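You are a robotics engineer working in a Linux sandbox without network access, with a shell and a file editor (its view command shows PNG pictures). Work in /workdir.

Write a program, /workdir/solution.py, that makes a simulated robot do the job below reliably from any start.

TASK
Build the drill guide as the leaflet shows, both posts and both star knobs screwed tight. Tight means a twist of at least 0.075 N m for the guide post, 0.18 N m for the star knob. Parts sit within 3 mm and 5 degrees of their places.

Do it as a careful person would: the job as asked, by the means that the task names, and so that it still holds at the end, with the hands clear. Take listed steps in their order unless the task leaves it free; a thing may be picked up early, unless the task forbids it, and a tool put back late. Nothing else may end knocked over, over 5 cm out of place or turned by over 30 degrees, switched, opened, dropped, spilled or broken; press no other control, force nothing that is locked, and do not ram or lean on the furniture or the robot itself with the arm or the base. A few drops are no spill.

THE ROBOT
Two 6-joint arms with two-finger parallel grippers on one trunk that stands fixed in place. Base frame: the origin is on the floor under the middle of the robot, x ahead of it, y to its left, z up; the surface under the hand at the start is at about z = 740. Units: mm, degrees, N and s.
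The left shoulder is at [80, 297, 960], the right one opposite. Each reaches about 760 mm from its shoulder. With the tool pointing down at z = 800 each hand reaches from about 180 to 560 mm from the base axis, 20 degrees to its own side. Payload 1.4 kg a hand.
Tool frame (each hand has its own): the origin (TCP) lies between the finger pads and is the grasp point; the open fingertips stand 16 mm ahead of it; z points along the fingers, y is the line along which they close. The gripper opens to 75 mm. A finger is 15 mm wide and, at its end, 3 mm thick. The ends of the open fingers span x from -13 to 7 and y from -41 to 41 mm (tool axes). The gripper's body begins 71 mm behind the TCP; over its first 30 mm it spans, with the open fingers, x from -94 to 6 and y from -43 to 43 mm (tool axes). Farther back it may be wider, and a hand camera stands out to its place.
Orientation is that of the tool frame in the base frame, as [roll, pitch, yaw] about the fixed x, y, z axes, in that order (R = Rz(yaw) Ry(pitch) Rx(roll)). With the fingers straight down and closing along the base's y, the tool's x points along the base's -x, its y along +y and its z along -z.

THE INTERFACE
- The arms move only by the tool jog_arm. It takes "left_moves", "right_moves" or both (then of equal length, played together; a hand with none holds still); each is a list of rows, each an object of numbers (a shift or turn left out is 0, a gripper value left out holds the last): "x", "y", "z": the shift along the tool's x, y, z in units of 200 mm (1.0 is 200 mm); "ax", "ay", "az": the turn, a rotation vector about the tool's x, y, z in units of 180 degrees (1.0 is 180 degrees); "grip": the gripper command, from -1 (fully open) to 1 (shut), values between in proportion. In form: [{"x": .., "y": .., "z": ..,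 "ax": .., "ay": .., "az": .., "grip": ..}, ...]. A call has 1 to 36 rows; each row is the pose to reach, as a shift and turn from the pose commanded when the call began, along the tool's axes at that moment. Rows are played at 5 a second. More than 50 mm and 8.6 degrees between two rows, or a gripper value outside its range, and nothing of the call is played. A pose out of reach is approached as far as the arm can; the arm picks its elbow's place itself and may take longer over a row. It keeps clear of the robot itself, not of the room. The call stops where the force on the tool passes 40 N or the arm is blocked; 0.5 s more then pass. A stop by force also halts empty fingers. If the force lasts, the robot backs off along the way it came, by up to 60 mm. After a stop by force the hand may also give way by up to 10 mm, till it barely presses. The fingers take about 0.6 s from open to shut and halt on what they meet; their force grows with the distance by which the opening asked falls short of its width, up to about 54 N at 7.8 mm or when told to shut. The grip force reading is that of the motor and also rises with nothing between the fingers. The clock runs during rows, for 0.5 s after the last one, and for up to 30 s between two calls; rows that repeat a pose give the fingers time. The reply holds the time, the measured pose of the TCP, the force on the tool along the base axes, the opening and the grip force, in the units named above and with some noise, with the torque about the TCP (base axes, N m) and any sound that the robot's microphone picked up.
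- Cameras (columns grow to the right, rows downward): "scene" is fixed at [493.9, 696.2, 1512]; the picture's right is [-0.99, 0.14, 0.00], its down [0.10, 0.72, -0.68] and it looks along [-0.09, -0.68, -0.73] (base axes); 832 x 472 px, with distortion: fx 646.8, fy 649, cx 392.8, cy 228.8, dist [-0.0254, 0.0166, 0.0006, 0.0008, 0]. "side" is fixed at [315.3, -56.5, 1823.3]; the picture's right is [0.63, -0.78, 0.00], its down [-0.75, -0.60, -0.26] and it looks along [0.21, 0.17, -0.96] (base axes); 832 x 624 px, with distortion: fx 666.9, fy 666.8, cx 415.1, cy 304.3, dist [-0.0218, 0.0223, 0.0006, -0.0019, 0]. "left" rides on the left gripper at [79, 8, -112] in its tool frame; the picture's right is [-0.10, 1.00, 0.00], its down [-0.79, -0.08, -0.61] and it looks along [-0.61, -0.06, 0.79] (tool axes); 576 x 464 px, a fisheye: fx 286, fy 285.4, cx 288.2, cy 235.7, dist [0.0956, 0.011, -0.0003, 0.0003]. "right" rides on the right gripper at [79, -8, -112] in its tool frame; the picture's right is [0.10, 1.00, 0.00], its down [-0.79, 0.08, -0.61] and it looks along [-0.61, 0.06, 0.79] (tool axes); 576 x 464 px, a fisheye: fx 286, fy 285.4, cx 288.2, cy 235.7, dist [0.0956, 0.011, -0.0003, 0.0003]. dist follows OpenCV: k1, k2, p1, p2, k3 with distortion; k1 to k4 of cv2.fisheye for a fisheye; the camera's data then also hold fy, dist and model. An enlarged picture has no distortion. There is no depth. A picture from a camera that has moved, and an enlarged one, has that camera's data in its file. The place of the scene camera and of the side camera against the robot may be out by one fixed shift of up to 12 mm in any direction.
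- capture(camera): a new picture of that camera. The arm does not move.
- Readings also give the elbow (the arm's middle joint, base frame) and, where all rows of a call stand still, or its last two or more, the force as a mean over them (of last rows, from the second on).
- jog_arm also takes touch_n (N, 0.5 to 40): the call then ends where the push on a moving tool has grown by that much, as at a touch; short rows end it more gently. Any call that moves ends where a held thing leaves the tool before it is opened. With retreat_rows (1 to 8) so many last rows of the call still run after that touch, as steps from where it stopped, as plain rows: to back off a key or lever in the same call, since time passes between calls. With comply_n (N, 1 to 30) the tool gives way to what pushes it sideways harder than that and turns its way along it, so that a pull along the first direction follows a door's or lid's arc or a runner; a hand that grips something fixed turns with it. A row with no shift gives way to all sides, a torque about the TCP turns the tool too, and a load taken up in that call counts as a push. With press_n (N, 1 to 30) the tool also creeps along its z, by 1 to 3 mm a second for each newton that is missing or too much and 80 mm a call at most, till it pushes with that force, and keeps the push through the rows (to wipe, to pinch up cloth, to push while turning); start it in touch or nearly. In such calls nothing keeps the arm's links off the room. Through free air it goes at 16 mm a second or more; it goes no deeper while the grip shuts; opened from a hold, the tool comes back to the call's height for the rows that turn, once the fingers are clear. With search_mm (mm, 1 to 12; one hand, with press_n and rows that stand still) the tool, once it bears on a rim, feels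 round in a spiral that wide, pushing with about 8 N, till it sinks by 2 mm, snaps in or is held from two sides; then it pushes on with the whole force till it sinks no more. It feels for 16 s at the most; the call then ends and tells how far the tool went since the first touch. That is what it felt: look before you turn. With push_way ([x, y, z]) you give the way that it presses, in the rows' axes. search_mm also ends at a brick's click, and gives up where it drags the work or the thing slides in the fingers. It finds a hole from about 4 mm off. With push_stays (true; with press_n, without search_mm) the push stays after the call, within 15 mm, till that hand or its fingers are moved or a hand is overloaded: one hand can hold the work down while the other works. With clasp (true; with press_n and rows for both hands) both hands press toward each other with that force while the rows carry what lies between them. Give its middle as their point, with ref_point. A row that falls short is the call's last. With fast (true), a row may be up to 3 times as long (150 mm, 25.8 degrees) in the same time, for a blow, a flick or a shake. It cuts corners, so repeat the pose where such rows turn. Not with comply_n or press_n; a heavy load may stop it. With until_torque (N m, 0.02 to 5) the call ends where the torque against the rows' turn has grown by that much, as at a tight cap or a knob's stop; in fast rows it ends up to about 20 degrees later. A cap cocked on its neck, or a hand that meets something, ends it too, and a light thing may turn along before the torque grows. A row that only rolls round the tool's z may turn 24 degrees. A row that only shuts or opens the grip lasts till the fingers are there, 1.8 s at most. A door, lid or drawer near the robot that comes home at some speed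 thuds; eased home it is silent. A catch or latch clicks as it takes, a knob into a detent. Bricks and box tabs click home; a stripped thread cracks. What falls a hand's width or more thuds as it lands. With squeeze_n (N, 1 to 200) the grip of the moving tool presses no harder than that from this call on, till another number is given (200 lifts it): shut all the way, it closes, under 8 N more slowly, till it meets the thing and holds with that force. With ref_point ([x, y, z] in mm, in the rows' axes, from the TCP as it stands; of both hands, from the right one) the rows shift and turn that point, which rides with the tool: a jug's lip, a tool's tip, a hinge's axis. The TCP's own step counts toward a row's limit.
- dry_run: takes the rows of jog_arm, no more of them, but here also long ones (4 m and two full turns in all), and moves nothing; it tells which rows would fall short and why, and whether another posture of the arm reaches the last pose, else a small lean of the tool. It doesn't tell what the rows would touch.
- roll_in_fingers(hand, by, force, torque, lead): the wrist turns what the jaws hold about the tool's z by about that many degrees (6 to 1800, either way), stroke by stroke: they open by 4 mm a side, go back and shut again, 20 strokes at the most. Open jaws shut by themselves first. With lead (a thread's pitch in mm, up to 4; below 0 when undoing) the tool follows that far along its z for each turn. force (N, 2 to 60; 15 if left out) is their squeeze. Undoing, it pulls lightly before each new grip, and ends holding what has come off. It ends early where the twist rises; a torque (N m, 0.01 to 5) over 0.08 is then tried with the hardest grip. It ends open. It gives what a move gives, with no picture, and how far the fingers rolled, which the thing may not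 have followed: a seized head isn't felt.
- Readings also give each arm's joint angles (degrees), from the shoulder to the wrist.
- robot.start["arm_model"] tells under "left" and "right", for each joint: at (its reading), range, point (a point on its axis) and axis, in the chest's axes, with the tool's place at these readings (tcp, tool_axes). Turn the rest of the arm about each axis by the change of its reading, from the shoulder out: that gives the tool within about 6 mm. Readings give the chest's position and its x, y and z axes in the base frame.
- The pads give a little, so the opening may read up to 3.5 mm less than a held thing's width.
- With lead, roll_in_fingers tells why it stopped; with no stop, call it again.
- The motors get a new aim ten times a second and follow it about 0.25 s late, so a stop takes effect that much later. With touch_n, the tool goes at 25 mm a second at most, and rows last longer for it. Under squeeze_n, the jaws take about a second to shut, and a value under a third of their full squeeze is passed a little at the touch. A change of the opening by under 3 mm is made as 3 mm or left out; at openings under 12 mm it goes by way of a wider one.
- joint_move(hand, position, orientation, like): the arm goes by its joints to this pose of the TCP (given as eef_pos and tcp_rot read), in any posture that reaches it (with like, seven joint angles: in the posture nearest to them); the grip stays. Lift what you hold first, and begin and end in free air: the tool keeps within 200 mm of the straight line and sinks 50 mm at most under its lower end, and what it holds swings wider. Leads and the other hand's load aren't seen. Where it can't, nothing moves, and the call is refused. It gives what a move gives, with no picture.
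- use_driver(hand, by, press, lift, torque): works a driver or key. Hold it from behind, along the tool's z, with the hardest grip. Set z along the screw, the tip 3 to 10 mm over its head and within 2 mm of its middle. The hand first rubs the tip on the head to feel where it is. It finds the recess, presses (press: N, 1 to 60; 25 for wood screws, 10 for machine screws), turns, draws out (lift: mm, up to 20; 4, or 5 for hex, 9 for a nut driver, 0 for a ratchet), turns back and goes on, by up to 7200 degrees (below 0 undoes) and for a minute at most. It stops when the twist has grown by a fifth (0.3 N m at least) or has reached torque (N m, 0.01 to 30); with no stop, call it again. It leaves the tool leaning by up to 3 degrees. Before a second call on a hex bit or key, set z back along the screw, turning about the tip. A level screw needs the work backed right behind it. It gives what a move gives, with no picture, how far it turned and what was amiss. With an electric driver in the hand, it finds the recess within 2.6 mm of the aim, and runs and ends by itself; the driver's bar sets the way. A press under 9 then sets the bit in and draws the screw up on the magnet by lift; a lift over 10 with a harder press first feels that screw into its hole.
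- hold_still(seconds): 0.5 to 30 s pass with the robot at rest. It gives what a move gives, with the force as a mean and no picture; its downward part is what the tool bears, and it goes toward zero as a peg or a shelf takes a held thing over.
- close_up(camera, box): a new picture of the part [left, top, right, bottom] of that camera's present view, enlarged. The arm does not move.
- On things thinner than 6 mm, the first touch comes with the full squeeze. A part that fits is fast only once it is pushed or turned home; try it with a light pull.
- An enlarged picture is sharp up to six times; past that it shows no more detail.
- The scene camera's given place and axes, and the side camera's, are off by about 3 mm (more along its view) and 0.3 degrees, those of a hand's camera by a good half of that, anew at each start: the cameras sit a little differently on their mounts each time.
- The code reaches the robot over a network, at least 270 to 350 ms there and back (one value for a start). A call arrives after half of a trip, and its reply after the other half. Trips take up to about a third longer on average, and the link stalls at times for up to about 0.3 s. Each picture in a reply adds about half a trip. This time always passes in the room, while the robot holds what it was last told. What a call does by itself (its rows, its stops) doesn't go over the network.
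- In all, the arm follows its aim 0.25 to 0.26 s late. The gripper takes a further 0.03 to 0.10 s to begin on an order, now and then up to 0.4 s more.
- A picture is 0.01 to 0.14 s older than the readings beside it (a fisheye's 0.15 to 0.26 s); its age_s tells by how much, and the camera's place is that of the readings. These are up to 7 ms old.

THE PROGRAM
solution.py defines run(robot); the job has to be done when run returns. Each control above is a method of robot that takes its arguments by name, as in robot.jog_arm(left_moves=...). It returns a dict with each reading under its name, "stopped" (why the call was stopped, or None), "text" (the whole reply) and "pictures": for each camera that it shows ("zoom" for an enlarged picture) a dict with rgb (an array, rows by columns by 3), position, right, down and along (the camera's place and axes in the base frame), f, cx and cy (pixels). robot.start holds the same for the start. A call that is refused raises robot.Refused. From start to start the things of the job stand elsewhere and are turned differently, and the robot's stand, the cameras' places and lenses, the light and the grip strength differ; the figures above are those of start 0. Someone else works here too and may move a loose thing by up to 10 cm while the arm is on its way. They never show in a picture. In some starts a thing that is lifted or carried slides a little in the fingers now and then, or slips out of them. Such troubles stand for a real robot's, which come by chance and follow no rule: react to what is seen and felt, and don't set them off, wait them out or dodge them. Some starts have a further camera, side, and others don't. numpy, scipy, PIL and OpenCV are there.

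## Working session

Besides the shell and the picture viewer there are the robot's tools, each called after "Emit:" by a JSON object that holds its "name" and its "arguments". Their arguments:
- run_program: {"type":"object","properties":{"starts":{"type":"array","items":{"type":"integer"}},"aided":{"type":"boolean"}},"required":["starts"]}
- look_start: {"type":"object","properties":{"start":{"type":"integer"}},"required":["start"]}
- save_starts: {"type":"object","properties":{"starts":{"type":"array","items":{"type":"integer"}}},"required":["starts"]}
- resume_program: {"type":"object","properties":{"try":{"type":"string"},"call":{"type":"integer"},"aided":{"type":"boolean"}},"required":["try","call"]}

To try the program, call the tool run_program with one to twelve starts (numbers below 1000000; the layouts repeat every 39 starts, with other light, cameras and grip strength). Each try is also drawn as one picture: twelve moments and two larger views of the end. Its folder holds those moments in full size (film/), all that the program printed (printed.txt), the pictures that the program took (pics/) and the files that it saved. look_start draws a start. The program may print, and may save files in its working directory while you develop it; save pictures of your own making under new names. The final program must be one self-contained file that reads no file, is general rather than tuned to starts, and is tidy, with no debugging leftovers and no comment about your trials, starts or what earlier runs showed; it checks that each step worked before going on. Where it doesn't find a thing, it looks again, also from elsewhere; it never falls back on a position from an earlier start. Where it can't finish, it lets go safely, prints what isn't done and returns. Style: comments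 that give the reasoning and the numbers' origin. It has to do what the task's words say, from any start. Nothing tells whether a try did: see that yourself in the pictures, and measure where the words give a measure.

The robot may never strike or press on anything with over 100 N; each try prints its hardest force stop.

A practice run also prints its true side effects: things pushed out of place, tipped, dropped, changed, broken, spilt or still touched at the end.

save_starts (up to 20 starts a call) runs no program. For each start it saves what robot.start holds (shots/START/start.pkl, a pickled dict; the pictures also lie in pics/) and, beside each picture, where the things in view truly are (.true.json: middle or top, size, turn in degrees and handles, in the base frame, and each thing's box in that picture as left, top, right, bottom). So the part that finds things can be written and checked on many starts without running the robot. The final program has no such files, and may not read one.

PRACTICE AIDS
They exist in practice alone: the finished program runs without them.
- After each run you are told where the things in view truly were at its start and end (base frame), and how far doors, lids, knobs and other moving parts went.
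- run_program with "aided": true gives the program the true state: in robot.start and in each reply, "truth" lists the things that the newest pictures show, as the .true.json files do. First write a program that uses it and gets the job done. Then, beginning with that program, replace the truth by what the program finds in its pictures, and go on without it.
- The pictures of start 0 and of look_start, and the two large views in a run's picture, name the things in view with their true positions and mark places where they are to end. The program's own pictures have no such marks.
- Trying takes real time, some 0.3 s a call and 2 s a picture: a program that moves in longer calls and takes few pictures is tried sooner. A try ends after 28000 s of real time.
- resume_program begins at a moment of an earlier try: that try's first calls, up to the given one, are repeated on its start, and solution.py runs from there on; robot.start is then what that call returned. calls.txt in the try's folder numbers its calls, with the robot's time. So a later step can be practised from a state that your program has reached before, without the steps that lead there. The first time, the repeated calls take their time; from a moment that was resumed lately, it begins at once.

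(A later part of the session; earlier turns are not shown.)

```bash
cd /workdir && cat src/c_motion.py
```

```text
# ---------------------------------------------------------------------------------------------
# Moving and looking
# ---------------------------------------------------------------------------------------------

class Failed(Exception):
    """A step that could not be done, or did not work."""


class Blocked(Failed):
    """A hand has no way to a pose; it has not moved."""


class Lost(Failed):
    """A thing is not where it was."""

    def __init__(self, thing):
        super().__init__("the %s is no longer where it was" % thing.kind)
        self.thing = thing


class Arm(Limb):
    """An arm with its hand: what it can reach, the room it takes up, and what it holds."""

    def __init__(self, belief, side, start):
        super().__init__(belief, side, start)
        self.aim = self.read        # the reading that the present command is expected to give
        self.held = None
        self.source = None          # the pose that the held part was taken from

    def as_read(self, T, exact=False):
        """What the readings show when the tool is truly at T. If exact, the motor also goes through
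        its backlash; with nothing to correct it rests in the middle, where its jitter does no harm."""
        q = self.solve(T)
        effect = self.effect if q is None else self.effects(q)
        read = T @ inv(step(effect @ self.errors))
        turn = self.swing_for(read) - self.swing - self.behind
        if exact and abs(turn) > 0.03 * DEG:
            read = read @ step(effect[:, 0] * np.sign(turn) * self.BACKLASH)
        return read

    def posture(self, T, spare=4):
        """Joint angles for the true pose T with that many degrees to spare at each limit, or None."""
        q = self.solve(self.as_read(T))
        if q is None or (np.abs(q - self.limits.mean(1)) > np.ptp(self.limits, axis=1) / 2 - spare * DEG).any():
            return None
        points = self.forward(q)[2]
        bend = np.arccos(unit(points[2] - points[1]) @ unit(points[3] - points[2]))
        return q if bend > self.LEAST_BEND + 2 * spare * DEG else None

    def pose_at(self, q):
        return self.forward(q)[0] @ step(self.effects(q) @ self.errors)

    def solids(self, q=None, gap=None):
        """The shapes of fingers, gripper, camera, wrist and forearm, each with its pose."""
        T, q = (self.pose, self.q) if q is None else (self.pose_at(q), q)
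        gap = self.gap if gap is None else gap
        _, axes, points = self.forward(q)
        roll = q[5] * (self.axes[5] @ self.tool[:3, 2]) / DEG
        along = unit(points[3] - points[2])
        return [(SHAPES["finger+"], T @ shift(y=gap / 2)), (SHAPES["finger-"], T @ shift(y=-gap / 2)),
                (SHAPES["gripper"], T), (SHAPES["camera"], T),
                (SHAPES["wrist"], T @ shift(x=-44) @ spun(-roll) @ shift(x=44)),
                (SHAPES["forearm"], pose(np.c_[axes[2], cross(along, axes[2]), along], points[2]))]


class Cell:
    """The robot, and the things that it knows of."""

    def __init__(self, robot):
        self.robot = robot
        self.belief = Belief()
        self.arms = [Arm(self.belief, side, robot.start) for side in ("left", "right")]
        self.things = []
        self.random = np.random.default_rng(0)

    def other(self, arm):
        return self.arms[arm is self.arms[0]]

    def call(self, name, **arguments):
        reply = getattr(self.robot, name)(**arguments)
        if "left_eef_pos" in reply:
            for arm in self.arms:
                arm.take(reply)
        return reply

    def of_kind(self, kind):
        return [thing for thing in self.things if thing.kind == kind]

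    def family(self, thing):
        """The thing, what it stands in, and all else that stands in that."""
        return [t for t in self.things if t.root is thing.root]

    def forget(self, thing):
        self.things = [t for t in self.things if t is not thing]
        self.belief.forget(thing)

    # Moving ----------------------------------------------------------------------------------

    def jog(self, arm, aims, gap=None, pace=1.0, rest=1, free=True, **options):
        """Plays a path of poses, as they are read. Returns why it was stopped, or None."""
        grip = {} if gap is None else {"grip": float(np.clip(1 - gap / 37.5, -1, 1))}
        aims = list(aims)
        while aims:
            # A call has 36 rows at the most, and a rotation vector tells of less than half a turn.
            path = [arm.aim]
            while aims and len(path) + rest <= 36 and norm(difference(arm.aim, path[-1])[3:]) < 168 * DEG:
                change = difference(path[-1], aims[0])
                n = int(max(norm(change[:3]) / 46, norm(change[3:]) / (8.4 * DEG)) / pace) + 1
                path.append(moved(path[-1], change / n) if n > 1 else aims.pop(0))
            rows = []
            for aim in path[1:] + path[-1:] * (0 if aims else rest):
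                change = inv(arm.aim) @ aim
                numbers = np.r_[change[:3, 3] / 200, rotvec(change) / np.pi].tolist()
                rows.append(dict(zip(("x", "y", "z", "ax", "ay", "az"), numbers), **grip))
            swing = arm.swing
            reply = self.call("jog_arm", **{arm.side + "_moves": rows}, **options)
            arm.jolt(arm.swing - swing)
            arm.aim = path[-1]
            if reply["stopped"] or "press_n" in options:
                arm.aim = arm.read
            if arm.held and (arm.gap < 3 or "left the tool" in (reply["stopped"] or "")):
                part, arm.held = arm.held, None
                self.forget(part)
                raise Failed("the %s slipped out of the fingers" % part.kind)
            if reply["stopped"]:
                return reply["stopped"]
        if free:
            # Part of a miss is the joints' friction, which stays; part is chance, which doesn't.
            miss = difference(arm.aim, arm.read)
            arm.aim = moved(arm.aim, miss * (0.6 if norm(miss[:3]) < 2.5 else 1))
        return None

    def move(self, arm, T, **options):
        """A straight move to the true pose T."""
        if self.jog(arm, [arm.as_read(T, exact=True)], **options):
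            raise Failed("the %s hand met something" % arm.side)

    def settle(self, arm, T, within=0.7, point=(0, 0, 0), tries=6, **options):
        """Goes to T and corrects until that point of the tool is so near its place sideways, and
        twice that in height: each move ends about 0.7 mm off, by chance."""
        for _ in range(tries):
            miss = apply(arm.pose, point) - apply(T, point)
            if norm(miss[:2]) < within and abs(miss[2]) < 2 * within and norm(difference(T, arm.pose)[3:]) < within * DEG:
                break
            self.move(arm, T, **options)

    def set_gap(self, arm, gap, **options):
        self.jog(arm, [arm.aim], gap, free=False, **options)

    def room(self, arm, q, gap=None, enough=40.0, close=(), alone=False):
        """How far the arm, in posture q, and what it holds keep from the things, the table and,
        unless alone, the other arm. If things are named as close, the fingers and what they hold
        may touch these and the table."""
        solids = arm.solids(q, gap)
        front, body = solids[:2], solids[2:]
        if arm.held:
            front.append((arm.held.shape, body[0][1] @ arm.held.local))
        # The other arm is given 20 mm more, since the robot's own guard stops short of it.
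        least = clearance(front + body, [] if alone else self.other(arm).solids(), enough + 20) - 20
        for shape, T in body if close else front + body:
            least = min(least, (shape.skin @ T[2, :3]).min() + T[2, 3] - TABLE)
        things = [thing for thing in self.things if thing is not arm.held]
        least = clearance(body, [(thing.shape, thing.pose) for thing in things], least)
        return clearance(front, [(thing.shape, thing.pose) for thing in things if thing not in close], least)

    def route(self, arm, nodes, gap, margin):
        """The shortest chain of the postures from the first to the second that keeps the margin from
        everything, each with the length of its leg; None if there is none."""
        rooms = np.array([self.room(arm, q, gap) for q in nodes])
        nodes = np.array([q for i, q in enumerate(nodes) if i < 2 or rooms[i] > min(margin, *rooms[:2])])
        places = np.array([arm.forward(q)[0][:3, 3] for q in nodes])
        # A turn of the wrist sweeps the camera, some 150 mm from the fingers.
        lengths = norm(places[:, None] - places) + 150 * norm(nodes[:, None, 3:] - nodes[:, 3:]) + 1

        @functools.cache
        def is_free(i, j):
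            done = 0.0
            while done < lengths[i, j]:
                q = nodes[i] + (nodes[j] - nodes[i]) * done / lengths[i, j]
                # Near both ends there may be no more room than the ends themselves have.
                need = min(margin, *(rooms[:2] - 2 + 0.1 * norm(places[:2] - arm.forward(q)[0][:3, 3])))
                spare = self.room(arm, q, gap, margin + 35) - need
                if spare < 0:
                    return False
                done += spare + 6
            return True

        costs = lengths + 40
        for _ in range(250):
            before = dijkstra(costs, indices=0, return_predecessors=True)[1]
            if before[1] < 0:
                break
            chain = [1]
            while chain[0]:
                chain.insert(0, before[chain[0]])
            legs = list(zip(chain, chain[1:]))
            blocked = next((leg for leg in legs if not is_free(*leg)), None)
            if blocked is None:
                return [(nodes[j], lengths[i, j]) for i, j in legs]
            costs[blocked] = costs[blocked[::-1]] = 0
        return None

    def travel(self, arm, goal, gap=None, persist=True):
        """Goes to the true pose goal by a way that keeps clear of everything. It tries points over
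        and behind both ends first and, if it is to persist, random postures near them after that."""
        end = arm.posture(goal, 2)
        if end is None:
            raise Blocked("out of the %s hand's reach" % arm.side)
        ends, vias = [arm.q, end], []
        for T, rise, back in itertools.product((arm.pose, goal), (0, 40, 90, 150, 220), (0, 60, 150)):
            home = unit((arm.shoulder - T[:3, 3]) * [1, 1, 0])
            vias.append(arm.posture(shift(*(rise * UP + back * home)) @ T) if rise or back else None)
        for azimuth, far in itertools.product(np.array([-50, -20, 10, 40]) * np.sign(arm.shoulder[1]), (300, 450)):
            point = apply(spun(azimuth), [far, 0, 0]) + [*arm.shoulder[:2], 1060]
            vias.append(arm.posture(tool_pose(point, azimuth, 25)))
        for margin in (18, 14, 10, 7) if persist else (18,):
            chain = self.route(arm, ends + [q for q in vias if q is not None], max(gap or 0, arm.gap), margin)
            if chain:
                break
            vias += [arm.posture(arm.pose_at(q + self.random.normal(0, size * DEG, 6)))
                     for q in ends for size in (4, 8, 16, 25) * 4]
        else:
            raise Blocked("no free way for the %s hand" % arm.side)
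        aims, start = [], arm.q
        for q, length in chain:
            aims += [arm.forward(between)[0] for between in np.linspace(start, q, int(length / 45) + 2)[1:]]
            start = q
        self.note("travel", arm.side, len(chain), len(aims), goal[:3, 3], margin)  # DBG
        stopped = self.jog(arm, aims, gap)
        if stopped:
            raise Failed("the %s hand was stopped on its way: %s" % (arm.side, stopped))

    # Looking ---------------------------------------------------------------------------------

    def blockers(self, arm, thing):
        """What may hide the thing from this arm's camera."""
        return (arm.solids()[:3] + self.other(arm).solids()
                + [(other.shape, other.pose) for other in self.things if other is not thing])

    def picture(self, arm, points=None, border=12.0):
        """A view from the hand's camera; enlarged round the points, if they fill only a part of it."""
        # A picture is a little older than the readings, and the arm may still be settling.
        self.belief.loosen(arm, np.r_[np.zeros(len(arm.ERRORS) - 6), spread(0.15, 0.15, 0.03, 0.03)])
        box = None
        if points is not None:
            points = apply(inv(arm.camera.pose), points)
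            pixels = arm.lens.project(points)
            size = np.array([arm.lens.width, arm.lens.height])
            low, high = pixels.min(0).clip(0, size), pixels.max(0).clip(0, size)
            # Enlargements are sharp up to six times, which is a box of 96 pixels.
            side = int(max(96, (high - low).max() + 2 * border * arm.lens.f[0] / norm(points).min()))
            if side < 380:
                corner = np.clip((low + high - side) / 2, 0, size - side).astype(int)
                box = np.r_[corner, corner + side].tolist()
        if box:
            picture = self.call("close_up", camera=arm.side, box=box)["pictures"]["zoom"]
        else:
            picture = self.call("capture", camera=arm.side)["pictures"][arm.side]
        return View(picture, arm)

    def fit(self, view, things, least=0.4, doubts=()):
        """Corrects the places of the things by a view; returns those that were found in it. What is
        not where it was believed is sought again as if it had gone as far as each of the doubts."""
        found = []
        for thing in things:
            for doubt in (0, *doubts):
                before = self.belief.cov.copy()
                if doubt:
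                    thing.doubt(doubt)
                fit = Fit(view, thing, functools.partial(self.blockers, view.arm, thing)).run()
                share = fit.count and fit.colour_share()  # DBG
                good = (fit.support > least + 0.1 * bool(doubt) and fit.surprise < 7 and fit.count > 14
                        and fit.colour_share() > 0.4)
                fit.count and self.note("  fit", view.arm.side, thing.kind, "sup %.2f n %d sur %.1f col %.2f" % (fit.support, fit.count, fit.surprise, share), ("DOUBT%d" % doubt if doubt else "") + str(good).replace("True", "ok" if doubt else "True"))  # DBG
                thing.support, thing.missed = fit.support, not good and fit.count > 100
                if good:
                    fit.keep()
                    found.append(thing)
                    break
                fit.undo()
                self.belief.cov = before
                # If something else of the same piece has been found, the piece has not moved.
                if fit.count < 40 or any(t.root is thing.root for t in found):
                    break
        self.draw(view, things, found)  # DBG
        return found

    def look(self, arm, things, around=None, border=12.0, doubts=()):
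        """Looks at the things, or at these points of them, and returns those that were found."""
        if around is None:
            around = np.vstack([apply(thing.pose, thing.shape.skin) for thing in things])
        return self.fit(self.picture(arm, around, border), things, doubts=doubts)

    def calibrate(self, arm):
        """Finds the camera's true place on the hand from the outline of the open fingers."""
        fingers = [Thing(self.belief, kind, arm, shift(y=side * arm.gap / 2), spread(0.25, 0.25, 0.2, 0.2))
                   for kind, side in (("finger+", 1), ("finger-", -1))]
        view = self.picture(arm, np.vstack([apply(f.pose, [(0, 0, 16), (0, 10, -15), (0, -10, -15)])
                                            for f in fingers]), 5)
        for finger in fingers:
            fit = Fit(view, finger, list).run()
            if fit.support > 0.4:
                fit.keep()
            else:
                fit.undo()
            self.note("  finger", fit.support, fit.surprise, difference(arm.mount, arm.camera.local) * [1, 1, 1, 57, 57, 57])  # DBG
```

```bash
cd /workdir && cat src/d_finding.py src/f_job.py
```

```text
# ---------------------------------------------------------------------------------------------
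# Finding the things on the table
# ---------------------------------------------------------------------------------------------

COUNTS = {"base": 1, "carriage": 1, "yoke": 1, "insert": 1, "seat": 2, "knob": 2, "spring": 2,
          "rack": 1, "bush": 1, "post": 2}
RACK_SLOTS = (("post", 0, 6), ("post", -65, 6), ("bush", 60, 14))   # x along the rack, and z
REST_HEIGHT = 14.0      # of the carriage's lowest point, as it lies on its rest
REACH = 750.0           # beyond this from both shoulders nothing can be picked up

# Poses to look from: x, y (to the hand's own side), azimuth and tilt. The camera sees from about
# the tilt to 40 degrees beyond it, so the first two cover the table's near and far half.
LOOKOUTS = ((360, 215, 0, 8), (450, 200, 0, 26), (400, 60, -20, 15), (400, 400, 0, 15),
            (290, 250, 0, 0), (480, 60, -25, 30), (480, 380, 20, 30))
LOOKOUT_HEIGHT = 1030.0     # 85 mm over the finished guide


class Finder(Cell):
    def in_reach(self, points):
        far = np.min([norm((points - arm.shoulder)[..., :2]) for arm in self.arms], 0)
        return (far < REACH) & (points[..., 0] > 120)

    def loose(self, kind):
        """The things of that kind that are neither built in nor held."""
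        return [t for t in self.of_kind(kind) if not t.fitted and t.parent not in self.arms]

    def unexplained(self, view, points, seen):
        """Which of the points show neither the robot nor a thing just seen, nor what stands in that."""
        arm, eye = view.arm, view.arm.camera.pose[:3, 3]
        known = [(t.shape, t.pose) for t in self.things if t in seen or t.parent in seen + self.arms]
        return ~(hidden(points, eye, arm.solids()[:3], 3) | hidden(points, eye, known, 4)
                 | hidden(points, eye, self.other(arm).solids(), 25))

    def blob_guesses(self, view, mask, kinds, seen):
        """Takes the largest unexplained patch that has the size of one of these kinds out of the
        mask, and returns each kind that it might be, with its pose."""
        mask[rows, columns] = self.unexplained(view, view.on_level(np.c_[columns, rows], TABLE), seen)
        count, labels = cv2.connectedComponents(cv2.morphologyEx(np.uint8(mask), cv2.MORPH_CLOSE, np.ones((3, 3))))
        sizes = np.bincount(labels.ravel())
        for label in sorted((i for i in range(1, count) if sizes[i] > 20), key=lambda i: -sizes[i]):
            blob, guesses = np.argwhere(labels == label)[:, ::-1], []
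            for kind in kinds:
                skin, foot = SHAPES[kind].coloured, TABLE + REST_HEIGHT * (kind == "carriage")
                spots = view.on_level(blob, foot + skin[:, 2].mean())[:, :2]
                longest = np.linalg.eigh(np.cov(spots.T))[1][:, 1]
                T = shift(*spots.mean(0), foot) @ spun(heading(longest))
                if self.in_reach(T[:3, 3]) and 0.2 < len(blob) / ConvexHull(view.pixels_of(apply(T, skin))).volume < 1.7:
                    guesses.append((kind, T))
            if guesses:
                mask[labels == label] = False
                return guesses
        return []

    def rack_guesses(self, view, seen):
        """The rack is of the table's own colour, so it is sought by its outline: the picture is laid
        flat at the heights of its top and its foot, and a rectangle is slid over both."""
        cell, half = 3.0, 36
        length, width, height = 2 * SHAPES["rack"].bounds[1]
        grid = np.stack(np.meshgrid(np.arange(200, 860, cell), np.arange(-600, 600, cell), TABLE), 3)[:, :, 0]
        slopes = []
        for z in (height, 0):
            points = grid.reshape(-1, 3) + z * UP
            pixels = view.pixels_of(points)
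            usable = view.within(pixels, 8)
            usable[usable] = self.unexplained(view, points[usable], seen)
            flat = cv2.remap(view.log.mean(2), np.float32(pixels).reshape(len(grid), -1, 2), None, cv2.INTER_LINEAR)
            slopes.append([cv2.Sobel(flat, -1, *order) / 8 * usable.reshape(flat.shape) for order in ((1, 0), (0, 1))])
        scores = np.zeros((45, *grid.shape[:2]))
        for i, (turn, sides) in itertools.product(range(45), ((0, (length, width)), (90, (width, length)))):
            T, lines = spun(4 * i + turn), np.zeros((2 * half + 1,) * 2, np.float32)
            for side in (-1, 1):
                ends = apply(T, np.c_[np.array([(-1, side), (1, side)]) * sides / 2, [0, 0]])
                cv2.line(lines, *np.round(ends[:, :2] / cell + half).astype(int).tolist(), 1.0)
            lines *= sides[0] / (length + width) / lines.sum()
            for weight, (gx, gy) in zip((1, 0.5), slopes):
                clear = (np.abs(gx * T[0, 1] + gy * T[1, 1]) - np.abs(gx * T[0, 0] + gy * T[1, 0])).clip(0)
                scores[i] += weight * cv2.filter2D(np.float32(clear / (clear + 0.03)), -1, lines)
        best = scores.max(0) * self.in_reach(grid)
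        for _ in range(3):
            at = np.unravel_index(best.argmax(), best.shape)
            self.note("  rack guess", grid[at], 4 * scores.argmax(0)[at], best[at])  # DBG
            if best[at] > 0.25:
                yield [("rack", shift(*grid[at]) @ spun(4 * scores.argmax(0)[at] + turn)) for turn in (0, 180)]
            best[norm(grid - grid[at]) < 15] = 0

    def enter(self, kind, T, seen):
        """Lists a thing at a rough pose: as a known one that has moved, if it is near that or if all
        of its kind are known already, and else as a new one. Returns it and what stands in it."""
        sigma = spread(100, 0.1, 0.05, {"rack": 3, "knob": 15}.get(kind, 8) * bool(SHAPES[kind].period))
        far, old = min(((norm(t.pose[:3, 3] - T[:3, 3]), t) for t in self.loose(kind) if t not in seen),
                       key=lambda pair: pair[0], default=(np.inf, None))
        if old and (far < 25 or len(self.of_kind(kind)) == COUNTS[kind]):
            flipped = kind == "base" and old.pose[:3, 0] @ T[:3, 0] < 0
            old.put(None, T @ spun(180 * flipped), sigma)
            return self.family(old)
        group = [Thing(self.belief, kind, None, T, sigma)]
        for part, x, z in RACK_SLOTS if kind == "rack" else ():
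            group.append(Thing(self.belief, part, group[0], shift(x, 0, z), spread(0.7, 0.3, 1.5 * (part == "post"), 0)))
        self.things = self.things + group
        return group

    def identify(self, arm, guesses, seen):
        """Tries the guesses in one enlarged picture. Enters the best and returns it, if it matches."""
        points = [apply(T, SHAPES[kind].skin) for kind, T in guesses]
        points += [apply(T, [(-65, 0, POST_LENGTH)]) for kind, T in guesses if kind == "rack"]
        view = self.picture(arm, np.vstack(points), 15)
        best, things = (0.42, None), self.things
        for kind, T in guesses:
            with self.belief.trial():
                group = self.enter(kind, T, seen)
                found = self.fit(view, group if kind == "rack" else group[:1], 0.3)
                support = sum(t.support for t in found) / (len(group) if kind == "rack" else 1)
                self.note("  try", kind, T[:2, 3], "%.2f" % support)  # DBG
                if group[0] in found and support > best[0]:
                    best = support, (kind, T)
            self.things = things
        if best[1] is None:
            return []
        group = self.enter(*best[1], seen)
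        self.fit(view, group, 0.3)
        [self.tell(t) for t in group]  # DBG
        if group[0].kind == "carriage":
            for rest in self.of_kind("rest"):
                self.forget(rest)
            self.things = self.things + [
                Thing(self.belief, "rest", None, shift(z=-REST_HEIGHT) @ group[0].pose, np.zeros(6))]
        return group

    def scan(self, arm):
        """Looks over the table: checks the known things, enters new and moved ones, returns all seen."""
        view = self.picture(arm)
        if arm.table_tint is None:
            # From a lookout, the middle of the picture's upper half is nearly all table.
            arm.table_tint = np.median(view.tint[60:200, 160:420], (0, 1))
        standing = [t for t in self.things if t.kind != "rest" and t.parent not in self.arms]
        seen = self.fit(view, sorted(standing, key=lambda t: (t.kind != "base", t.parent is not None)))

        def seek(*kinds):
            mask = view.painted(SHAPES[kinds[0]].colour)
            for _ in range(6):
                wanted = [kind for kind in kinds if len(self.of_kind(kind)) < COUNTS[kind]
                          or any(t not in seen for t in self.loose(kind))]
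                guesses = wanted and self.blob_guesses(view, mask, wanted, seen)
                if not guesses:
                    break
                seen.extend(self.identify(arm, guesses, seen))

        # The base comes first: its outline also tells how the camera truly stands to the table.
        seek("base", "carriage")
        for kind in ("yoke", "insert", "seat"):
            seek(kind)
        seen += self.of_kind("rest")
        if all(rack.missed and len(self.family(rack)) > 1 for rack in self.of_kind("rack")):
            for guesses in self.rack_guesses(view, seen):
                seen += self.identify(arm, guesses, seen)
                if any(t.kind == "rack" for t in seen):
                    break
        seek("knob", "spring")
        return seen

    def lookouts(self):
        """The arms and poses to look over the table from."""
        for x, y, azimuth, tilt in LOOKOUTS:
            for arm in self.arms[::-1]:
                side = np.sign(arm.shoulder[1])
                yield arm, tool_pose((x, y * side, LOOKOUT_HEIGHT), azimuth * side, tilt)

    def park(self, arm):
        """Takes the hand out of the other's way, high up at its own side."""
        side = np.sign(arm.shoulder[1])
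        T = tool_pose((330, 400 * side, LOOKOUT_HEIGHT), 20 * side, 10)
        if norm(arm.pose[:3, 3] - T[:3, 3]) > 30:
            self.travel(arm, T)

    def go_looking(self, arm, T):
        if self.room(arm, arm.posture(T, 0)) < 30:
            self.park(self.other(arm))
        self.travel(arm, T, None if arm.held else 75)

    def survey(self):
        """Finds all things, from as many lookouts as it takes."""
        for i, (arm, T) in enumerate(self.lookouts()):
            if i >= 4 and all(len(self.of_kind(kind)) == count for kind, count in COUNTS.items()):
                break
            self.go_looking(arm, T)
            if i < 2:
                self.calibrate(arm)
            self.scan(arm)

    def search(self, kind, near):
        """Looks for a loose thing of that kind from one lookout after another, the nearest first."""
        def distance(lookout):
            T = lookout[1]
            return norm(apply(T, (-100, 0, 260))[:2] - near[:2])

        for arm, T in sorted(self.lookouts(), key=distance):
            self.go_looking(arm, T)
            seen = self.scan(arm)
            found = [t for t in self.loose(kind) if t in seen]
            if found:
                return found[0]
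        raise Failed("the %s is nowhere to be seen" % kind)


# ---------------------------------------------------------------------------------------------
# The job
# ---------------------------------------------------------------------------------------------

POST_TOP = BOSS_TOP - POST_FOOT + POST_LENGTH
SHOULDER = BOSS_TOP - POST_FOOT + POST_SHOULDER
THREADS = {"post": (1.5, 0.1, 40), "knob": (1.0, 0.2, 24)}


class Job(Hands):
    def places(self, base):
        """The leaflet's steps, in their order."""
        both = (-POST_X, POST_X)
        return ([Place(base, "insert", 0, POCKET_FLOOR, [(16, 1.9)]), Place(base, "bush", 0, 9, [(29, 2.0)])]
                + [Place(base, "post", x, BOSS_TOP - POST_FOOT, [(BOSS_TOP, 1.7)], thread=4.8) for x in both]
                + [Place(base, "seat", x, BOSS_TOP, [(POST_TOP, 4), (SHOULDER, 2.7)]) for x in both]
                + [Place(base, "spring", x, BOSS_TOP + 14, [(POST_TOP, 4), (SHOULDER, 2.5)]) for x in both]
                + [Place(base, "carriage", 0, 46, [(POST_TOP, 3.5), (SHOULDER, 1.5)], both, under=49),
                   Place(base, "yoke", 0, SHOULDER + 0.7, [(POST_TOP, 0.9)], both)]
                + [Place(base, "knob", x, SHOULDER + 16.7, [(POST_TOP, 1.0)], thread=6.3) for x in both])

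    def fetch(self, place):
        """Returns the arm that holds a part for the place, picking one up if need be."""
        for arm in self.arms:
            if arm.held:
                return arm
        parts = self.loose(place.kind) or [self.search(place.kind, place.pose[:3, 3])]
        plans = []
        for part in parts:
            with contextlib.suppress(Failed):
                plans.append((*self.plan(part, place), part))
                break
        if not plans:
            raise Failed("no hand can bring a %s to its place" % place.kind)
        arm, way, part = plans[0]
        self.park(self.other(arm))
        self.grasp(arm, part, way)
        return arm

    def build_in(self, place):
        lost = None
        for attempt in range(6):
            try:
                if lost:
                    self.search(lost.kind, lost.pose[:3, 3])
                    lost = None
                if place.part is None:
                    self.put(self.fetch(place), place)
                if place.thread:
                    self.screw(place, *THREADS[place.kind])
                return
            except Failed as trouble:
                print("%s: %s" % (place.kind, trouble))
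                self.note("FAILED", place.kind, trouble)  # DBG
                lost = getattr(trouble, "thing", None)
        raise Failed("the %s could not be fitted" % place.kind)
```

```bash
cd /workdir && cat src/e_hands.py
```

```text
# ---------------------------------------------------------------------------------------------
# Taking parts and putting them in place
# ---------------------------------------------------------------------------------------------

TILTS = (0, 10, 20, 28, 36, 44, 52)
ALL_ROUND = range(0, 360, 10)
CREEP = 3.3     # mm that a press of 6 N or more goes through free air in each row but the first


class Grip:
    """How a kind of part is held: its width between the pads, how high over its foot the fingers
    end, the squeeze, the hand's best tilt, and the ways that it may point in the part's frame."""

    def __init__(self, width, low, squeeze, tilt=10, azimuths=ALL_ROUND, lobes=0):
        self.width, self.low, self.squeeze, self.tilt, self.azimuths = width, low, squeeze, tilt, azimuths
        self.lobes = lobes      # how much wider it is from corner to corner
        self.opening = min(width + lobes + 14, 75)

    def holds(self, gap):
        """Whether fingers that stopped at this gap are on the part. The pads give by up to 3.5 mm."""
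        return self.width - 4 < gap < self.width + self.lobes + 2

    def way(self, azimuth, tilt):
        """The tool's pose in the part's frame."""
        c, s = np.cos(tilt * DEG), np.sin(tilt * DEG)
        if self.low is None:    # a post: as low as leaves 13 mm between its top and the gripper
            height = POST_LENGTH - 46 / c - TIP[2] * c
        else:                   # the fingertip's lowest corner is 4 mm beyond TIP and 6 mm aside
            height = self.low + 4 * c + 6 * s
        return tool_pose(UP * height, azimuth, tilt) @ shift(*-TIP)


# At a tilt of 10 degrees a push from below goes through the wrist's axes. At other tilts the soft
# wrist gives way, and the part is carried sideways. Seats want more tilt: with it the hand can
# take them farther down their posts.
GRIPS = {
    "insert": Grip(44, 13.5, 35), "bush": Grip(18.8, 22.5, 40), "post": Grip(12, None, 45),
    "seat": Grip(26, 2.5, 25, 42), "spring": Grip(19.4, 28, 18, 22),
    "knob": Grip(25.5, 7, 35, 10, [a + b for a in range(0, 360, 60) for b in (0, 10, 50)], lobes=4),
    "carriage": Grip(10, 89, 54, 15, range(0, 360, 60)),    # by two flats of its shank
    "yoke": Grip(71.7, 3, 40, 10, [a + b for a in (0, 180) for b in range(-50, 51, 10)]),
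}


class Place:
    """Where a part belongs, in the frame of the base. Coming down, the part has to pass narrow gates:
    each is the height of a rim in the work, and the play that the part has there. They stand at
    each x in mouths, and meet the part at under above its foot. A threaded part stands short of
    home by thread until it is screwed."""

    def __init__(self, base, kind, x, z, gates, mouths=None, under=0.0, thread=0.0):
        self.base, self.kind, self.local = base, kind, shift(x, 0, z)
        self.under, self.thread = under, thread
        self.gates = [(level - z - under, play) for level, play in gates]
        self.entry = self.gates[0][0]
        self.mouths = [shift(m, 0, gates[0][0]) for m in mouths or [x]]
        self.turns = (0, 180) if mouths else ALL_ROUND
        self.falls = kind in ("seat", "spring")     # it is let go on its post, and slides home
        self.part = None

    @property
    def pose(self):
        return self.base.pose @ self.local

    def watched(self):
        """For each mouth, the corners of the space round it."""
        corners = list(itertools.product((-13, 13), (-13, 13), (-10, 22)))
        return [apply(self.base.pose @ mouth, corners) for mouth in self.mouths]

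    def miss(self, part):
        """How far the part is from here: mm sideways, mm above, and degrees of lean."""
        T = inv(self.pose) @ part.pose
        return norm(T[:2, 3]), T[2, 3], lean(T)


class Hands(Finder):
    # Planning --------------------------------------------------------------------------------

    def ease(self, arm, poses, gap, close):
        """How well the arm can work at all these poses: 0 with 14 mm of room and a straight wrist."""
        postures = [arm.posture(T) for T in poses]
        if any(q is None for q in postures):
            return -np.inf
        room = min(self.room(arm, q, gap, 14, close, alone=True) for q in postures)
        if room < 2:
            return -np.inf
        q = postures[0]
        cramped = any(arm.posture(T, 8) is None for T in poses)
        return 6 * np.log(room / 14) - 1.5 * abs(q[5]) - 2 * abs(q[4] - np.pi / 2) - 3 * cramped

    def ease_of_taking(self, arm, part, way):
        close = [part] + ([part.parent] if part.parent else []) + self.of_kind("rest") * (part.kind == "carriage")
        T = part.pose @ way
        return self.ease(arm, [T, shift(z=35) @ T], GRIPS[part.kind].opening, close)

    def ease_of_putting(self, arm, part, place, way):
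        """For the tool at that pose in the frame of the place."""
        close = [part] + [t for t in self.family(place.base) if t.kind != "post" or abs(t.local[0, 3] - place.local[0, 3]) < 70]
        heights = place.entry + 22, place.entry - 45 if place.falls else 0
        return self.ease(arm, [shift(z=h) @ place.pose @ way for h in heights], GRIPS[part.kind].opening, close)

    def plan(self, part, place):
        """The arm, and the tool's pose in the part's frame, that are best for taking and putting it."""
        grip, best = GRIPS[part.kind], (-np.inf,)
        for arm in sorted(self.arms, key=lambda a: norm(a.shoulder - part.pose[:3, 3])):
            for cost, tilt in sorted((((tilt - grip.tilt) / 12) ** 2, tilt) for tilt in TILTS):
                @functools.cache
                def putting(azimuth):
                    return self.ease_of_putting(arm, part, place, grip.way(azimuth, tilt))

                for azimuth in grip.azimuths if -cost - 1 > best[0] else ():
                    score = self.ease_of_taking(arm, part, grip.way(azimuth, tilt)) - cost
                    if score > best[0]:
                        score += max(putting((azimuth + turn) % 360) for turn in place.turns)
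                        best = max(best, (score, arm, grip.way(azimuth, tilt), tilt, azimuth), key=lambda b: b[0])
            if best[0] > -12:
                break
        if best[0] == -np.inf:
            raise Failed("no hand can bring the %s to its place" % part.kind)
        self.note("plan", part.kind, best[1].side, best[0], best[3:])  # DBG
        return best[1:3]

    def watch_from_aside(self, helper, points, things, keep_off):
        """Brings the free hand's camera to see the points from another side than the working hand's,
        whose shapes at work are keep_off. False, with the hand parked, if there is no such place."""
        middle = points.mean(0)
        first = unit((middle - self.other(helper).camera.pose[:3, 3]) * [1, 1, 0])
        solids = self.other(helper).solids() + [(t.shape, t.pose) for t in self.things if t not in things]
        rated = []
        for azimuth, dip, far in itertools.product(range(-120, 121, 12), (15, 25, 38, 52), (220, 275, 330, 390)):
            way = apply(spun(azimuth), [np.cos(dip * DEG), 0, -np.sin(dip * DEG)])
            # The points are to appear 20 degrees above the picture's middle, clear of the fingers.
            T = tool_pose((0, 0, 0), azimuth, 90 - dip - 18)
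            T = shift(*(middle - far * way - apply(T, helper.mount[:3, 3]))) @ T
            q = helper.posture(T)
            if q is not None and q[2] < 148 * DEG:      # folded farther, the arm meets the trunk
                across = abs(cross(first, unit(way * [1, 1, 0]))[2])
                rated.append((min(across, 0.95) - abs(dip - 25) / 150 - far / 600 - 0.05 * abs(q[5])
                              - hidden(points, middle - far * way, solids).mean(), T, q))
        blocked = []
        for _, T, q in sorted(rated, key=lambda r: -r[0]):
            if (len(blocked) < 5 and all(norm(q - other) > 25 * DEG for other in blocked)
                    and self.room(helper, q, 75) > 25 and clearance(helper.solids(q, 75), keep_off, 45) >= 45):
                with contextlib.suppress(Blocked):
                    self.travel(helper, T, 75, persist=False)
                    self.note("viewpoint", _, q / DEG)  # DBG
                    return True
                blocked.append(q)
        self.note("no viewpoint")  # DBG
        self.park(helper)
        return False

    # Taking ----------------------------------------------------------------------------------

    def way_out(self, kind, T):
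        """Tall parts are come at and left along the fingers, as their tops are in the way above."""
        return -T[:3, 2] if kind in ("post", "spring") else UP

    def grasp(self, arm, part, way):
        """Takes the part with the tool at that pose in the part's frame, and lifts it clear."""
        grip, expected = GRIPS[part.kind], part.pose
        out = self.way_out(part.kind, part.pose @ way)
        self.travel(arm, shift(*(50 * out)) @ part.pose @ way, grip.opening)
        # It, or something beside it, may have been moved while the hand was on its way.
        self.belief.loosen(part, spread(1 if part.parent else 3, 0, 0, 2 * bool(part.shape.period)))
        self.scan(arm)
        if part not in self.look(arm, [part], border=25):
            raise Lost(part)
        if norm(part.pose[:3, 3] - expected[:3, 3]) > 25 or self.ease_of_taking(arm, part, way) == -np.inf:
            raise Failed("things have moved round the %s" % part.kind)
        for height, within, pace in ((20, 1.2, 0.5), (0, 0.8, 0.3)):
            self.settle(arm, shift(*(height * out)) @ part.pose @ way, within, pace=pace)
            if not self.look(arm, [part]) and part.missed:
                self.move(arm, shift(*((50 - height) * out)) @ arm.pose, pace=0.5)
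                raise Lost(part)
        self.settle(arm, part.pose @ way, 1.5, pace=0.3)
        self.tell(part)  # DBG
        self.note("at grasp", difference(part.pose @ way, arm.pose) * [1, 1, 1, 57, 57, 57], arm.force)  # DBG
        self.set_gap(arm, 0, squeeze_n=grip.squeeze)
        self.note("closed", arm.gap, self.reply[arm.side + "_gripper_force"], arm.force)  # DBG
        if not grip.holds(arm.gap):
            self.set_gap(arm, grip.opening)
            self.move(arm, shift(*(50 * out)) @ arm.pose, pace=0.5)
            raise Failed("the fingers did not close on the %s" % part.kind)
        part.hand_over(arm)
        arm.held, arm.source = part, part.pose
        self.belief.loosen(part, spread(0.8, 0.5, 0.7, 2 * bool(part.shape.period)))
        self.move(arm, shift(*(45 * part.pose[:3, 2])) @ arm.pose, pace=0.3, rest=2)
        part.doubt(1)
        self.look(arm, [part], doubts=(4,))
        self.note("lifted", arm.gap, arm.force, difference(inv(way), part.local) * [1, 1, 1, 57, 57, 57])  # DBG
        self.tell(part)  # DBG

    # Putting ---------------------------------------------------------------------------------

    def lower(self, arm, goal, force=6):
        """Creeps down to the true pose goal, or until the hand pushes with that force."""
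        for _ in range(4):
            before = arm.read
            path = arm.as_read(goal)[:3, 3] - before[:3, 3]
            depth = min(-path[2], 60)
            self.jog(arm, [arm.aim], rest=max(round(depth / CREEP), 1), press_n=force,
                     push_way=(unit(path) @ before[:3, :3]).tolist())
            self.note("  lower", depth, difference(before, arm.read) * [1, 1, 1, 57, 57, 57], arm.force)  # DBG
            if depth < 60 or before[2, 3] - arm.read[2, 3] < depth - 8:
                break

    def put(self, arm, place):
        """Brings the held part over its place, lines it up by both hands' cameras, lowers it and lets go."""
        part, base, helper = arm.held, place.base, self.other(arm)
        ease, turn = max((self.ease_of_putting(arm, part, place, spun(turn) @ inv(part.local)), turn) for turn in place.turns)
        if ease == -np.inf:
            raise Failed("the %s lies too badly in the fingers" % part.kind)
        top = place.mouths[0][2, 3] > POST_LENGTH
        guides = [t for t in self.family(base) if t.kind in (("base", "post", "yoke") if top else ("base", "insert"))]

        def goal(height):
            return shift(z=height) @ place.pose @ spun(turn) @ inv(part.local)

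        def tell(tag):  # DBG
            T = inv(place.pose @ spun(turn)) @ part.pose  # DBG
            self.note("  " + tag, T[:3, 3], rotvec(T) / DEG, "F", arm.force, "gap", arm.gap)  # DBG

        def aside():
            """The worst sideways miss of the part at the mouths."""
            T = inv(place.pose @ spun(turn)) @ part.pose
            ends = np.array([(mouth[0, 3] - place.local[0, 3], 0, place.under) for mouth in place.mouths])
            return norm((apply(T, ends) - ends)[:, :2]).max()

        def overview(looking):
            found = [t for eye in looking for t in self.look(eye, guides + [part], border=20, doubts=(4, 12))]
            return found

        self.travel(arm, goal(place.entry + 22))
        base.doubt(1)
        part.doubt(2)
        found = overview([arm])
        postures = [arm.posture(goal(h), -10) for h in (place.entry, max(place.entry - 100, 0))]
        at_work = [solid for q in postures if q is not None for solid in arm.solids(q)]
        eyes = [arm]
        if self.watch_from_aside(helper, np.vstack(place.watched()), guides + [part], at_work):
            eyes.append(helper)
            found += overview([helper])
        if base not in found:
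            raise Lost(base)
        lowest = place.thread
        if place.falls:
            # The hand can follow only until the top of the post nears the gripper.
            lowest = place.gates[-1][0] - 6
            while (q := arm.posture(goal(lowest - 2), 2)) is not None and self.room(arm, q, None, 10, guides) > 7:
                lowest -= 2
        gates, stuck = list(place.gates), 0
        while gates:
            gate, play = gates[0]
            self.settle(arm, goal(gate + 9), 1.5, apply(part.local, place.under * UP), pace=0.3)
            if gate == place.entry:
                for eye, points in itertools.product(eyes, place.watched()):
                    self.look(eye, guides + [part], points, 20)
            tell("seen")  # DBG
            # A joint that reverses sticks for a while and bends the path. So every correction is
            # made on the way down, and the hand goes up again if the last one is not enough.
            for height in (6, 3.8, 2.4, 1.2, 9, 6, 3.8, 2.4, 1.2):
                self.move(arm, goal(gate + height), pace=0.3)
                self.note("    step", height, "%.2f %.2f" % (aside(), place.miss(part)[1] - gate))  # DBG
                if place.miss(part)[1] < gate + 3.5 and aside() < play / 2:
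                    break
            tell("hover")  # DBG
            self.tell(part)  # DBG
            self.lower(arm, goal(gates[1][0] + 14 if gates[1:] else lowest - 8 * (not place.falls)))
            tell("down")  # DBG
            if gates[1:] and place.miss(part)[1] < gate - 8:
                gates.pop(0)
                continue
            base.doubt(1 + aside() / 2)
            part.doubt(1)
            found = overview(eyes)
            tell("checked")  # DBG
            off, above, _ = place.miss(part)
            if base in found and above < lowest + (10 if place.falls else 3) and off < 4:
                break
            stuck += 1
            if base not in found or off > 4 or stuck > 7:
                self.move(arm, shift(z=max(place.entry + 22 - above, 0)) @ arm.pose, pace=0.3)
                raise Failed("the %s would not go in" % part.kind) if base in found else Lost(base)
            self.note("  STUCK", above)  # DBG
            self.move(arm, shift(z=max(gate + 12 - above, 0)) @ arm.pose, pace=0.3)
            base.doubt(0.7)
            part.doubt(0.7)
        self.tell(part)  # DBG
        arm.held = None
        self.set_gap(arm, GRIPS[part.kind].opening, rest=2)
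        part.put(base, place.local @ shift(z=place.thread) @ spun(turn), spread(0.5, 1.5, 1, 2 * bool(part.shape.period)))
        base.doubt(1)
        self.move(arm, shift(*(30 * self.way_out("post" if place.falls else part.kind, arm.pose))) @ arm.pose, pace=0.3)
        found = [t for eye in eyes for t in self.look(eye, guides + [part], apply(part.pose, part.shape.skin), 25, (4,))]
        self.note("released", part in found, np.array(place.miss(part)))  # DBG
        self.tell(part)  # DBG
        place.part, part.fitted = part, True

    # Screwing --------------------------------------------------------------------------------

    def sweep(self, arm, place):
        """The best strokes round the part's axis: their score, tilt, first azimuth and length."""
        part, grip, best = place.part, GRIPS[place.kind], (0, 0, 0, 0)
        for tilt in TILTS[:5]:
            poses = [shift(*place.pose[:3, 3]) @ grip.way(a, tilt) for a in ALL_ROUND]
            postures = [arm.posture(T) for T in poses]
            free = [q is not None and arm.posture(shift(z=35) @ T) is not None
                    and self.room(arm, q, grip.opening, 6, [part], alone=True) > 5 for T, q in zip(poses, postures)]
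            for i in np.flatnonzero(free):
                n = 0
                while n < 16 and free[i - n - 1]:
                    n += 1
                roll = abs(postures[i - n // 2][5])
                best = max(best, (10 * n - 1.5 * abs(tilt - 10) - 10 * roll, tilt, 10 * i, 10 * n))
        return best

    def screw(self, place, pitch, tight, squeeze):
        """Turns the part clockwise, stroke by stroke, until it is home and the fingers slip on it."""
        part, grip = place.part, GRIPS[place.kind]
        (_, tilt, first, span), arm = max(((self.sweep(arm, place), arm) for arm in self.arms), key=lambda s: s[0])
        self.note("sweep", arm.side, tilt, first, span)  # DBG
        if span < 30:
            raise Failed("no room to turn the %s" % part.kind)
        helper = self.other(arm)

        def way(turned):
            return shift(*place.pose[:2, 3], part.pose[2, 3]) @ grip.way(first - turned, tilt)

        def arc(start, end):
            return [arm.as_read(way(a)) for a in np.linspace(start, end, 2 + int(abs(end - start) / 7.9))[1:]]

        def stroke(length, **options):
            """Grips, turns, lets go and goes back. Returns how far it turned before a stop, or None."""
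            place.base.doubt(1.2)
            self.belief.loosen(part, spread(0.05, 0.4, 0.1, 30 * bool(part.shape.period)))
            self.look(arm, guides + [part], doubts=(5,))
            self.settle(arm, way(0), 1.2, TIP, pace=0.5)
            self.set_gap(arm, 0, squeeze_n=squeeze, rest=0)
            if not grip.holds(arm.gap):
                self.set_gap(arm, grip.opening)
                raise Failed("the fingers did not close on the %s" % part.kind)
            before = arm.pose
            stopped = self.jog(arm, arc(0, length), rest=0, press_n=8, push_way=(-arm.read[2, :3]).tolist(), **options)
            turned = -difference(before, arm.pose)[5] / DEG
            self.note("stroke", squeeze, "%.0f" % turned, bool(stopped), self.reply[arm.side + "_wrist_torque"][2], "dz %.1f" % (arm.pose[2, 3] - before[2, 3]), "gap", arm.gap, "left %.2f" % place.miss(part)[1], self.true(part), self.true(place.base))  # DBG
            self.jog(arm, [arm.aim] + arc(turned, 0), grip.opening, rest=0)
            part.local = part.local @ shift(z=-np.clip(place.miss(part)[1], 0, pitch * turned / 360)) @ spun(-turned)
            return turned if stopped else None

        self.park(helper)
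        self.travel(arm, shift(*(30 * self.way_out(part.kind, way(0)))) @ way(0), grip.opening)
        guides = [t for t in self.family(place.base) if t.kind in ("base", "yoke")]
        at_work = [solid for a in np.linspace(0, span, 7) for solid in arm.solids(arm.posture(way(a), -10))]
        foot = apply(place.pose, list(itertools.product((-16, 16), (-16, 16), (-5, 25))))
        watching = self.watch_from_aside(helper, foot, guides + [part], at_work)
        stops = 0
        for _ in range(int(2 * place.thread / pitch * 360 / span) + 6):
            turned = stroke(span, until_torque=tight)
            stops = 0 if turned is None else stops + 1 if turned < 45 else 1
            if stops and watching:
                self.look(helper, guides + [part], foot)
            if stops >= 2:
                break
        else:
            raise Failed("the %s did not come tight" % part.kind)
        for _ in range(2):
            stroke(min(span, 65 if grip.lobes else 40))
        self.move(arm, shift(*(30 * self.way_out(part.kind, arm.pose))) @ arm.pose, pace=0.3)
        self.note("screwed", np.array(place.miss(part)), self.true(part))  # DBG
```

```bash
cd /workdir && cat dev/dbg.py dev/x9.py dev/sim.py; ls runs | tail -20; df -h /workdir | tail -1; nproc; free -g
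```

```text
import sys; sys.path.insert(0,'/workdir/dev')
from core import *
import pickle,time
np.set_printoptions(suppress=True,linewidth=200,precision=2)
KIND={'drill guide base':'base','centre insert':'insert','spring seat':'seat','top yoke':'yoke','chuck carriage':'carriage','star knob':'knob','return spring':'spring','guide post':'post','drill bush':'bush','post rack':'rack','carriage rest':'rest'}
def overlay(view,things,blockers,path=None,k=2,col=(0,255,0),img=None):
    if img is None:
        g=(view.rgb/255.)**0.7*255
        img=cv2.resize(g.astype(np.uint8),None,fx=k,fy=k,interpolation=cv2.INTER_CUBIC)
    for t in things:
        if t.kind=='rest': continue
        try: px=Fit(view,t,lambda:blockers(t)).outline(spacing=4)[0]
        except Exception as e: continue
        for x,y in px[view.within(px,0)]:
            cv2.circle(img,(int((x+.5)*k),int((y+.5)*k)),1 if k>1 else 0,col,-1)
    if path: cv2.imwrite(path,img[...,::-1])
    return img

import os
class Dev:
    """Mixed into the job in practice runs."""
    _log=None; _n=0; calls=0; clock=0; truth={}; DRAW=True
    def note(s,*a):
        if Dev._log is None: Dev._log=open('log.txt','w')
        print('%3d %5.0f'%(s.calls,s.clock),*[np.round(x,2) if isinstance(x,(float,np.ndarray,list)) and not (isinstance(x,list) and x and not isinstance(x[0],float)) else x for x in a],file=Dev._log,flush=True)
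    def call(s,name,**kw):
        r=super().call(name,**kw); s.calls+=1; s.clock=r.get('clock',s.clock)
        if r.get('stopped'): s.note('   STOP',name,r['stopped'][:110])
        for line in r['text'].split('\n'):
            if name not in('capture','close_up') and not line.startswith(('left','right','chest','clock','stopped')): s.note('   TEXT',line[:150])
        if 'truth' in r:
            s.truth=r['truth']; s.watch_truth()
        s.reply=r
        return r
    _last={}
    def watch_truth(s):
        # logs things that moved or tipped while no hand held their kind
        for kind in set(KIND.values()):
            now=[x for x in s.truth if KIND.get(x['name'])==kind]
            old=Dev._last.setdefault(kind,[])
            held=any(a.held and a.held.kind==kind for a in s.arms)
            for x in now:
                c=np.array(x['centre'])
                near=[o for o in old if norm(np.array(o['centre'])-c)<4 and abs((o.get('tilt') or 0)-(x.get('tilt') or 0))<8]
                if not near:
                    if not held and len(old)>=COUNTS.get(kind,1): s.note('   TRUTH moved',kind,x['centre'],'tilt',x.get('tilt'),'yaw',x['yaw'])
                    old.append(x)
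                else: near[0].update(x) if held else None
    def draw(s,view,things,found):
        if not s.DRAW: return
        bl=lambda t:s.blockers(view.arm,t)
        img=overlay(view,found,bl,k=1); img=overlay(view,[t for t in things if t not in found],bl,k=1,col=(255,0,255),img=img)
        os.makedirs('ov',exist_ok=True); Dev._n+=1; cv2.imwrite('ov/%04d_%s%d.jpg'%(s.calls,view.arm.side[0],Dev._n%10),img[...,::-1],[1,92])
    def tell(s,t):
        c=apply(t.pose,t.shape.bounds[0]); tr=[x for x in s.truth if KIND.get(x['name'])==t.kind]
        x=min(tr,key=lambda x:norm(np.array(x['centre'])-c)) if tr else None
        s.note('  ',t.kind,'believed',c,'foot %.1f lean %.1f'%(t.pose[2,3],lean(t.pose)),*(['true',x['centre'],x['foot_top_z'],x.get('tilt'),x['yaw']] if x else []))
    def true(s,t):
        c=apply(t.pose,t.shape.bounds[0]); tr=[x for x in s.truth if KIND.get(x['name'])==t.kind]
        x=min(tr,key=lambda x:norm(np.array(x['centre'])-c)) if tr else None
        return x and '%s z%d t%s y%d'%([int(v) for v in x['centre'][:2]],x['foot_top_z'][0],x.get('tilt'),x['yaw'])
    def checkpoint(s,tag):
        r,s.robot=s.robot,None; rep,s.reply=getattr(s,'reply',None),None
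        pickle.dump(s.__dict__,open('ck_%s.pkl'%tag,'wb')); s.robot=r; s.reply=rep; s.note('CHECKPOINT',tag,'call',s.calls)
    @classmethod
    def restore(cls,robot,run,tag):
        s=cls.__new__(cls); s.__dict__.update(pickle.load(open(f'/workdir/runs/{run}/ck_{tag}.pkl','rb'))); s.robot=robot; return s
    def from_truth(s):
        for t in s.robot.start['truth']:
            if t['name'] in KIND:
                s.things.append(Thing(s.belief,KIND[t['name']],None,shift(*t['centre'][:2],t['foot_top_z'][0])@spun(t['yaw']),spread(1.5,.1,.05,1*bool(SHAPES[KIND[t['name']]].period)) if KIND[t['name']]!='post' else spread(1,.3,1,0)))
        g=lambda k:[t for t in s.things if t.kind==k]
        if not g('rest'): s.things.append(Thing(s.belief,'rest',None,shift(z=-14)@g('carriage')[0].pose,spread(1,.1,.05,1)))
        for t in g('post')+g('bush'): t.hand_over(g('rack')[0])
        g('carriage')[0].hand_over(g('rest')[0])
from dbg import *
import traceback
class J(Dev,Job): pass
def run(robot):
    s=J(robot); s.truth=robot.start.get('truth',{}); t0=time.time()
    try:
        s.survey()
        for p in s.places(s.of_kind('base')[0]):
            s.note('=====',p.kind,'real %.0f cpu %.0f'%(time.time()-t0,time.process_time())); s.build_in(p)
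        for a in s.arms: s.park(a)
    except Failed as e: s.note('GAVE UP',e)
    except Exception: s.note('CRASH',traceback.format_exc())
    s.note('real %.0f cpu %.0f'%(time.time()-t0,time.process_time()))
"""Kinematic dry run of the planning on the saved layouts."""
from dbg import *
import json,glob
def truth_of(n):
    out={}
    for f in glob.glob(f'/workdir/shots/{n}/pics/*.true.json'):
        d=json.load(open(f)); d=d if isinstance(d,list) else d.get('things',d)
        for t in d: out[(t['name'],tuple(t['centre']))]=t
    return list(out.values())
print(open(glob.glob('/workdir/shots/0/pics/*.true.json')[0]).read()[:400]) if __name__=='__main__' else 0
017_start3
018_start3
019_start3
020_start3
021_start3
022_start0
023_start0
024_start0
025_start0
025_start5
026_start0
026_start1
026_start10
026_start11
026_start2
026_start4
026_start7
026_start8
027_start0
027_start4
/dev/vda        252G  3.4G   78G   5% /
2
               total        used        free      shared  buff/cache   available
Mem:               3           0           3           0           0           3
Swap:              0           0           0
```

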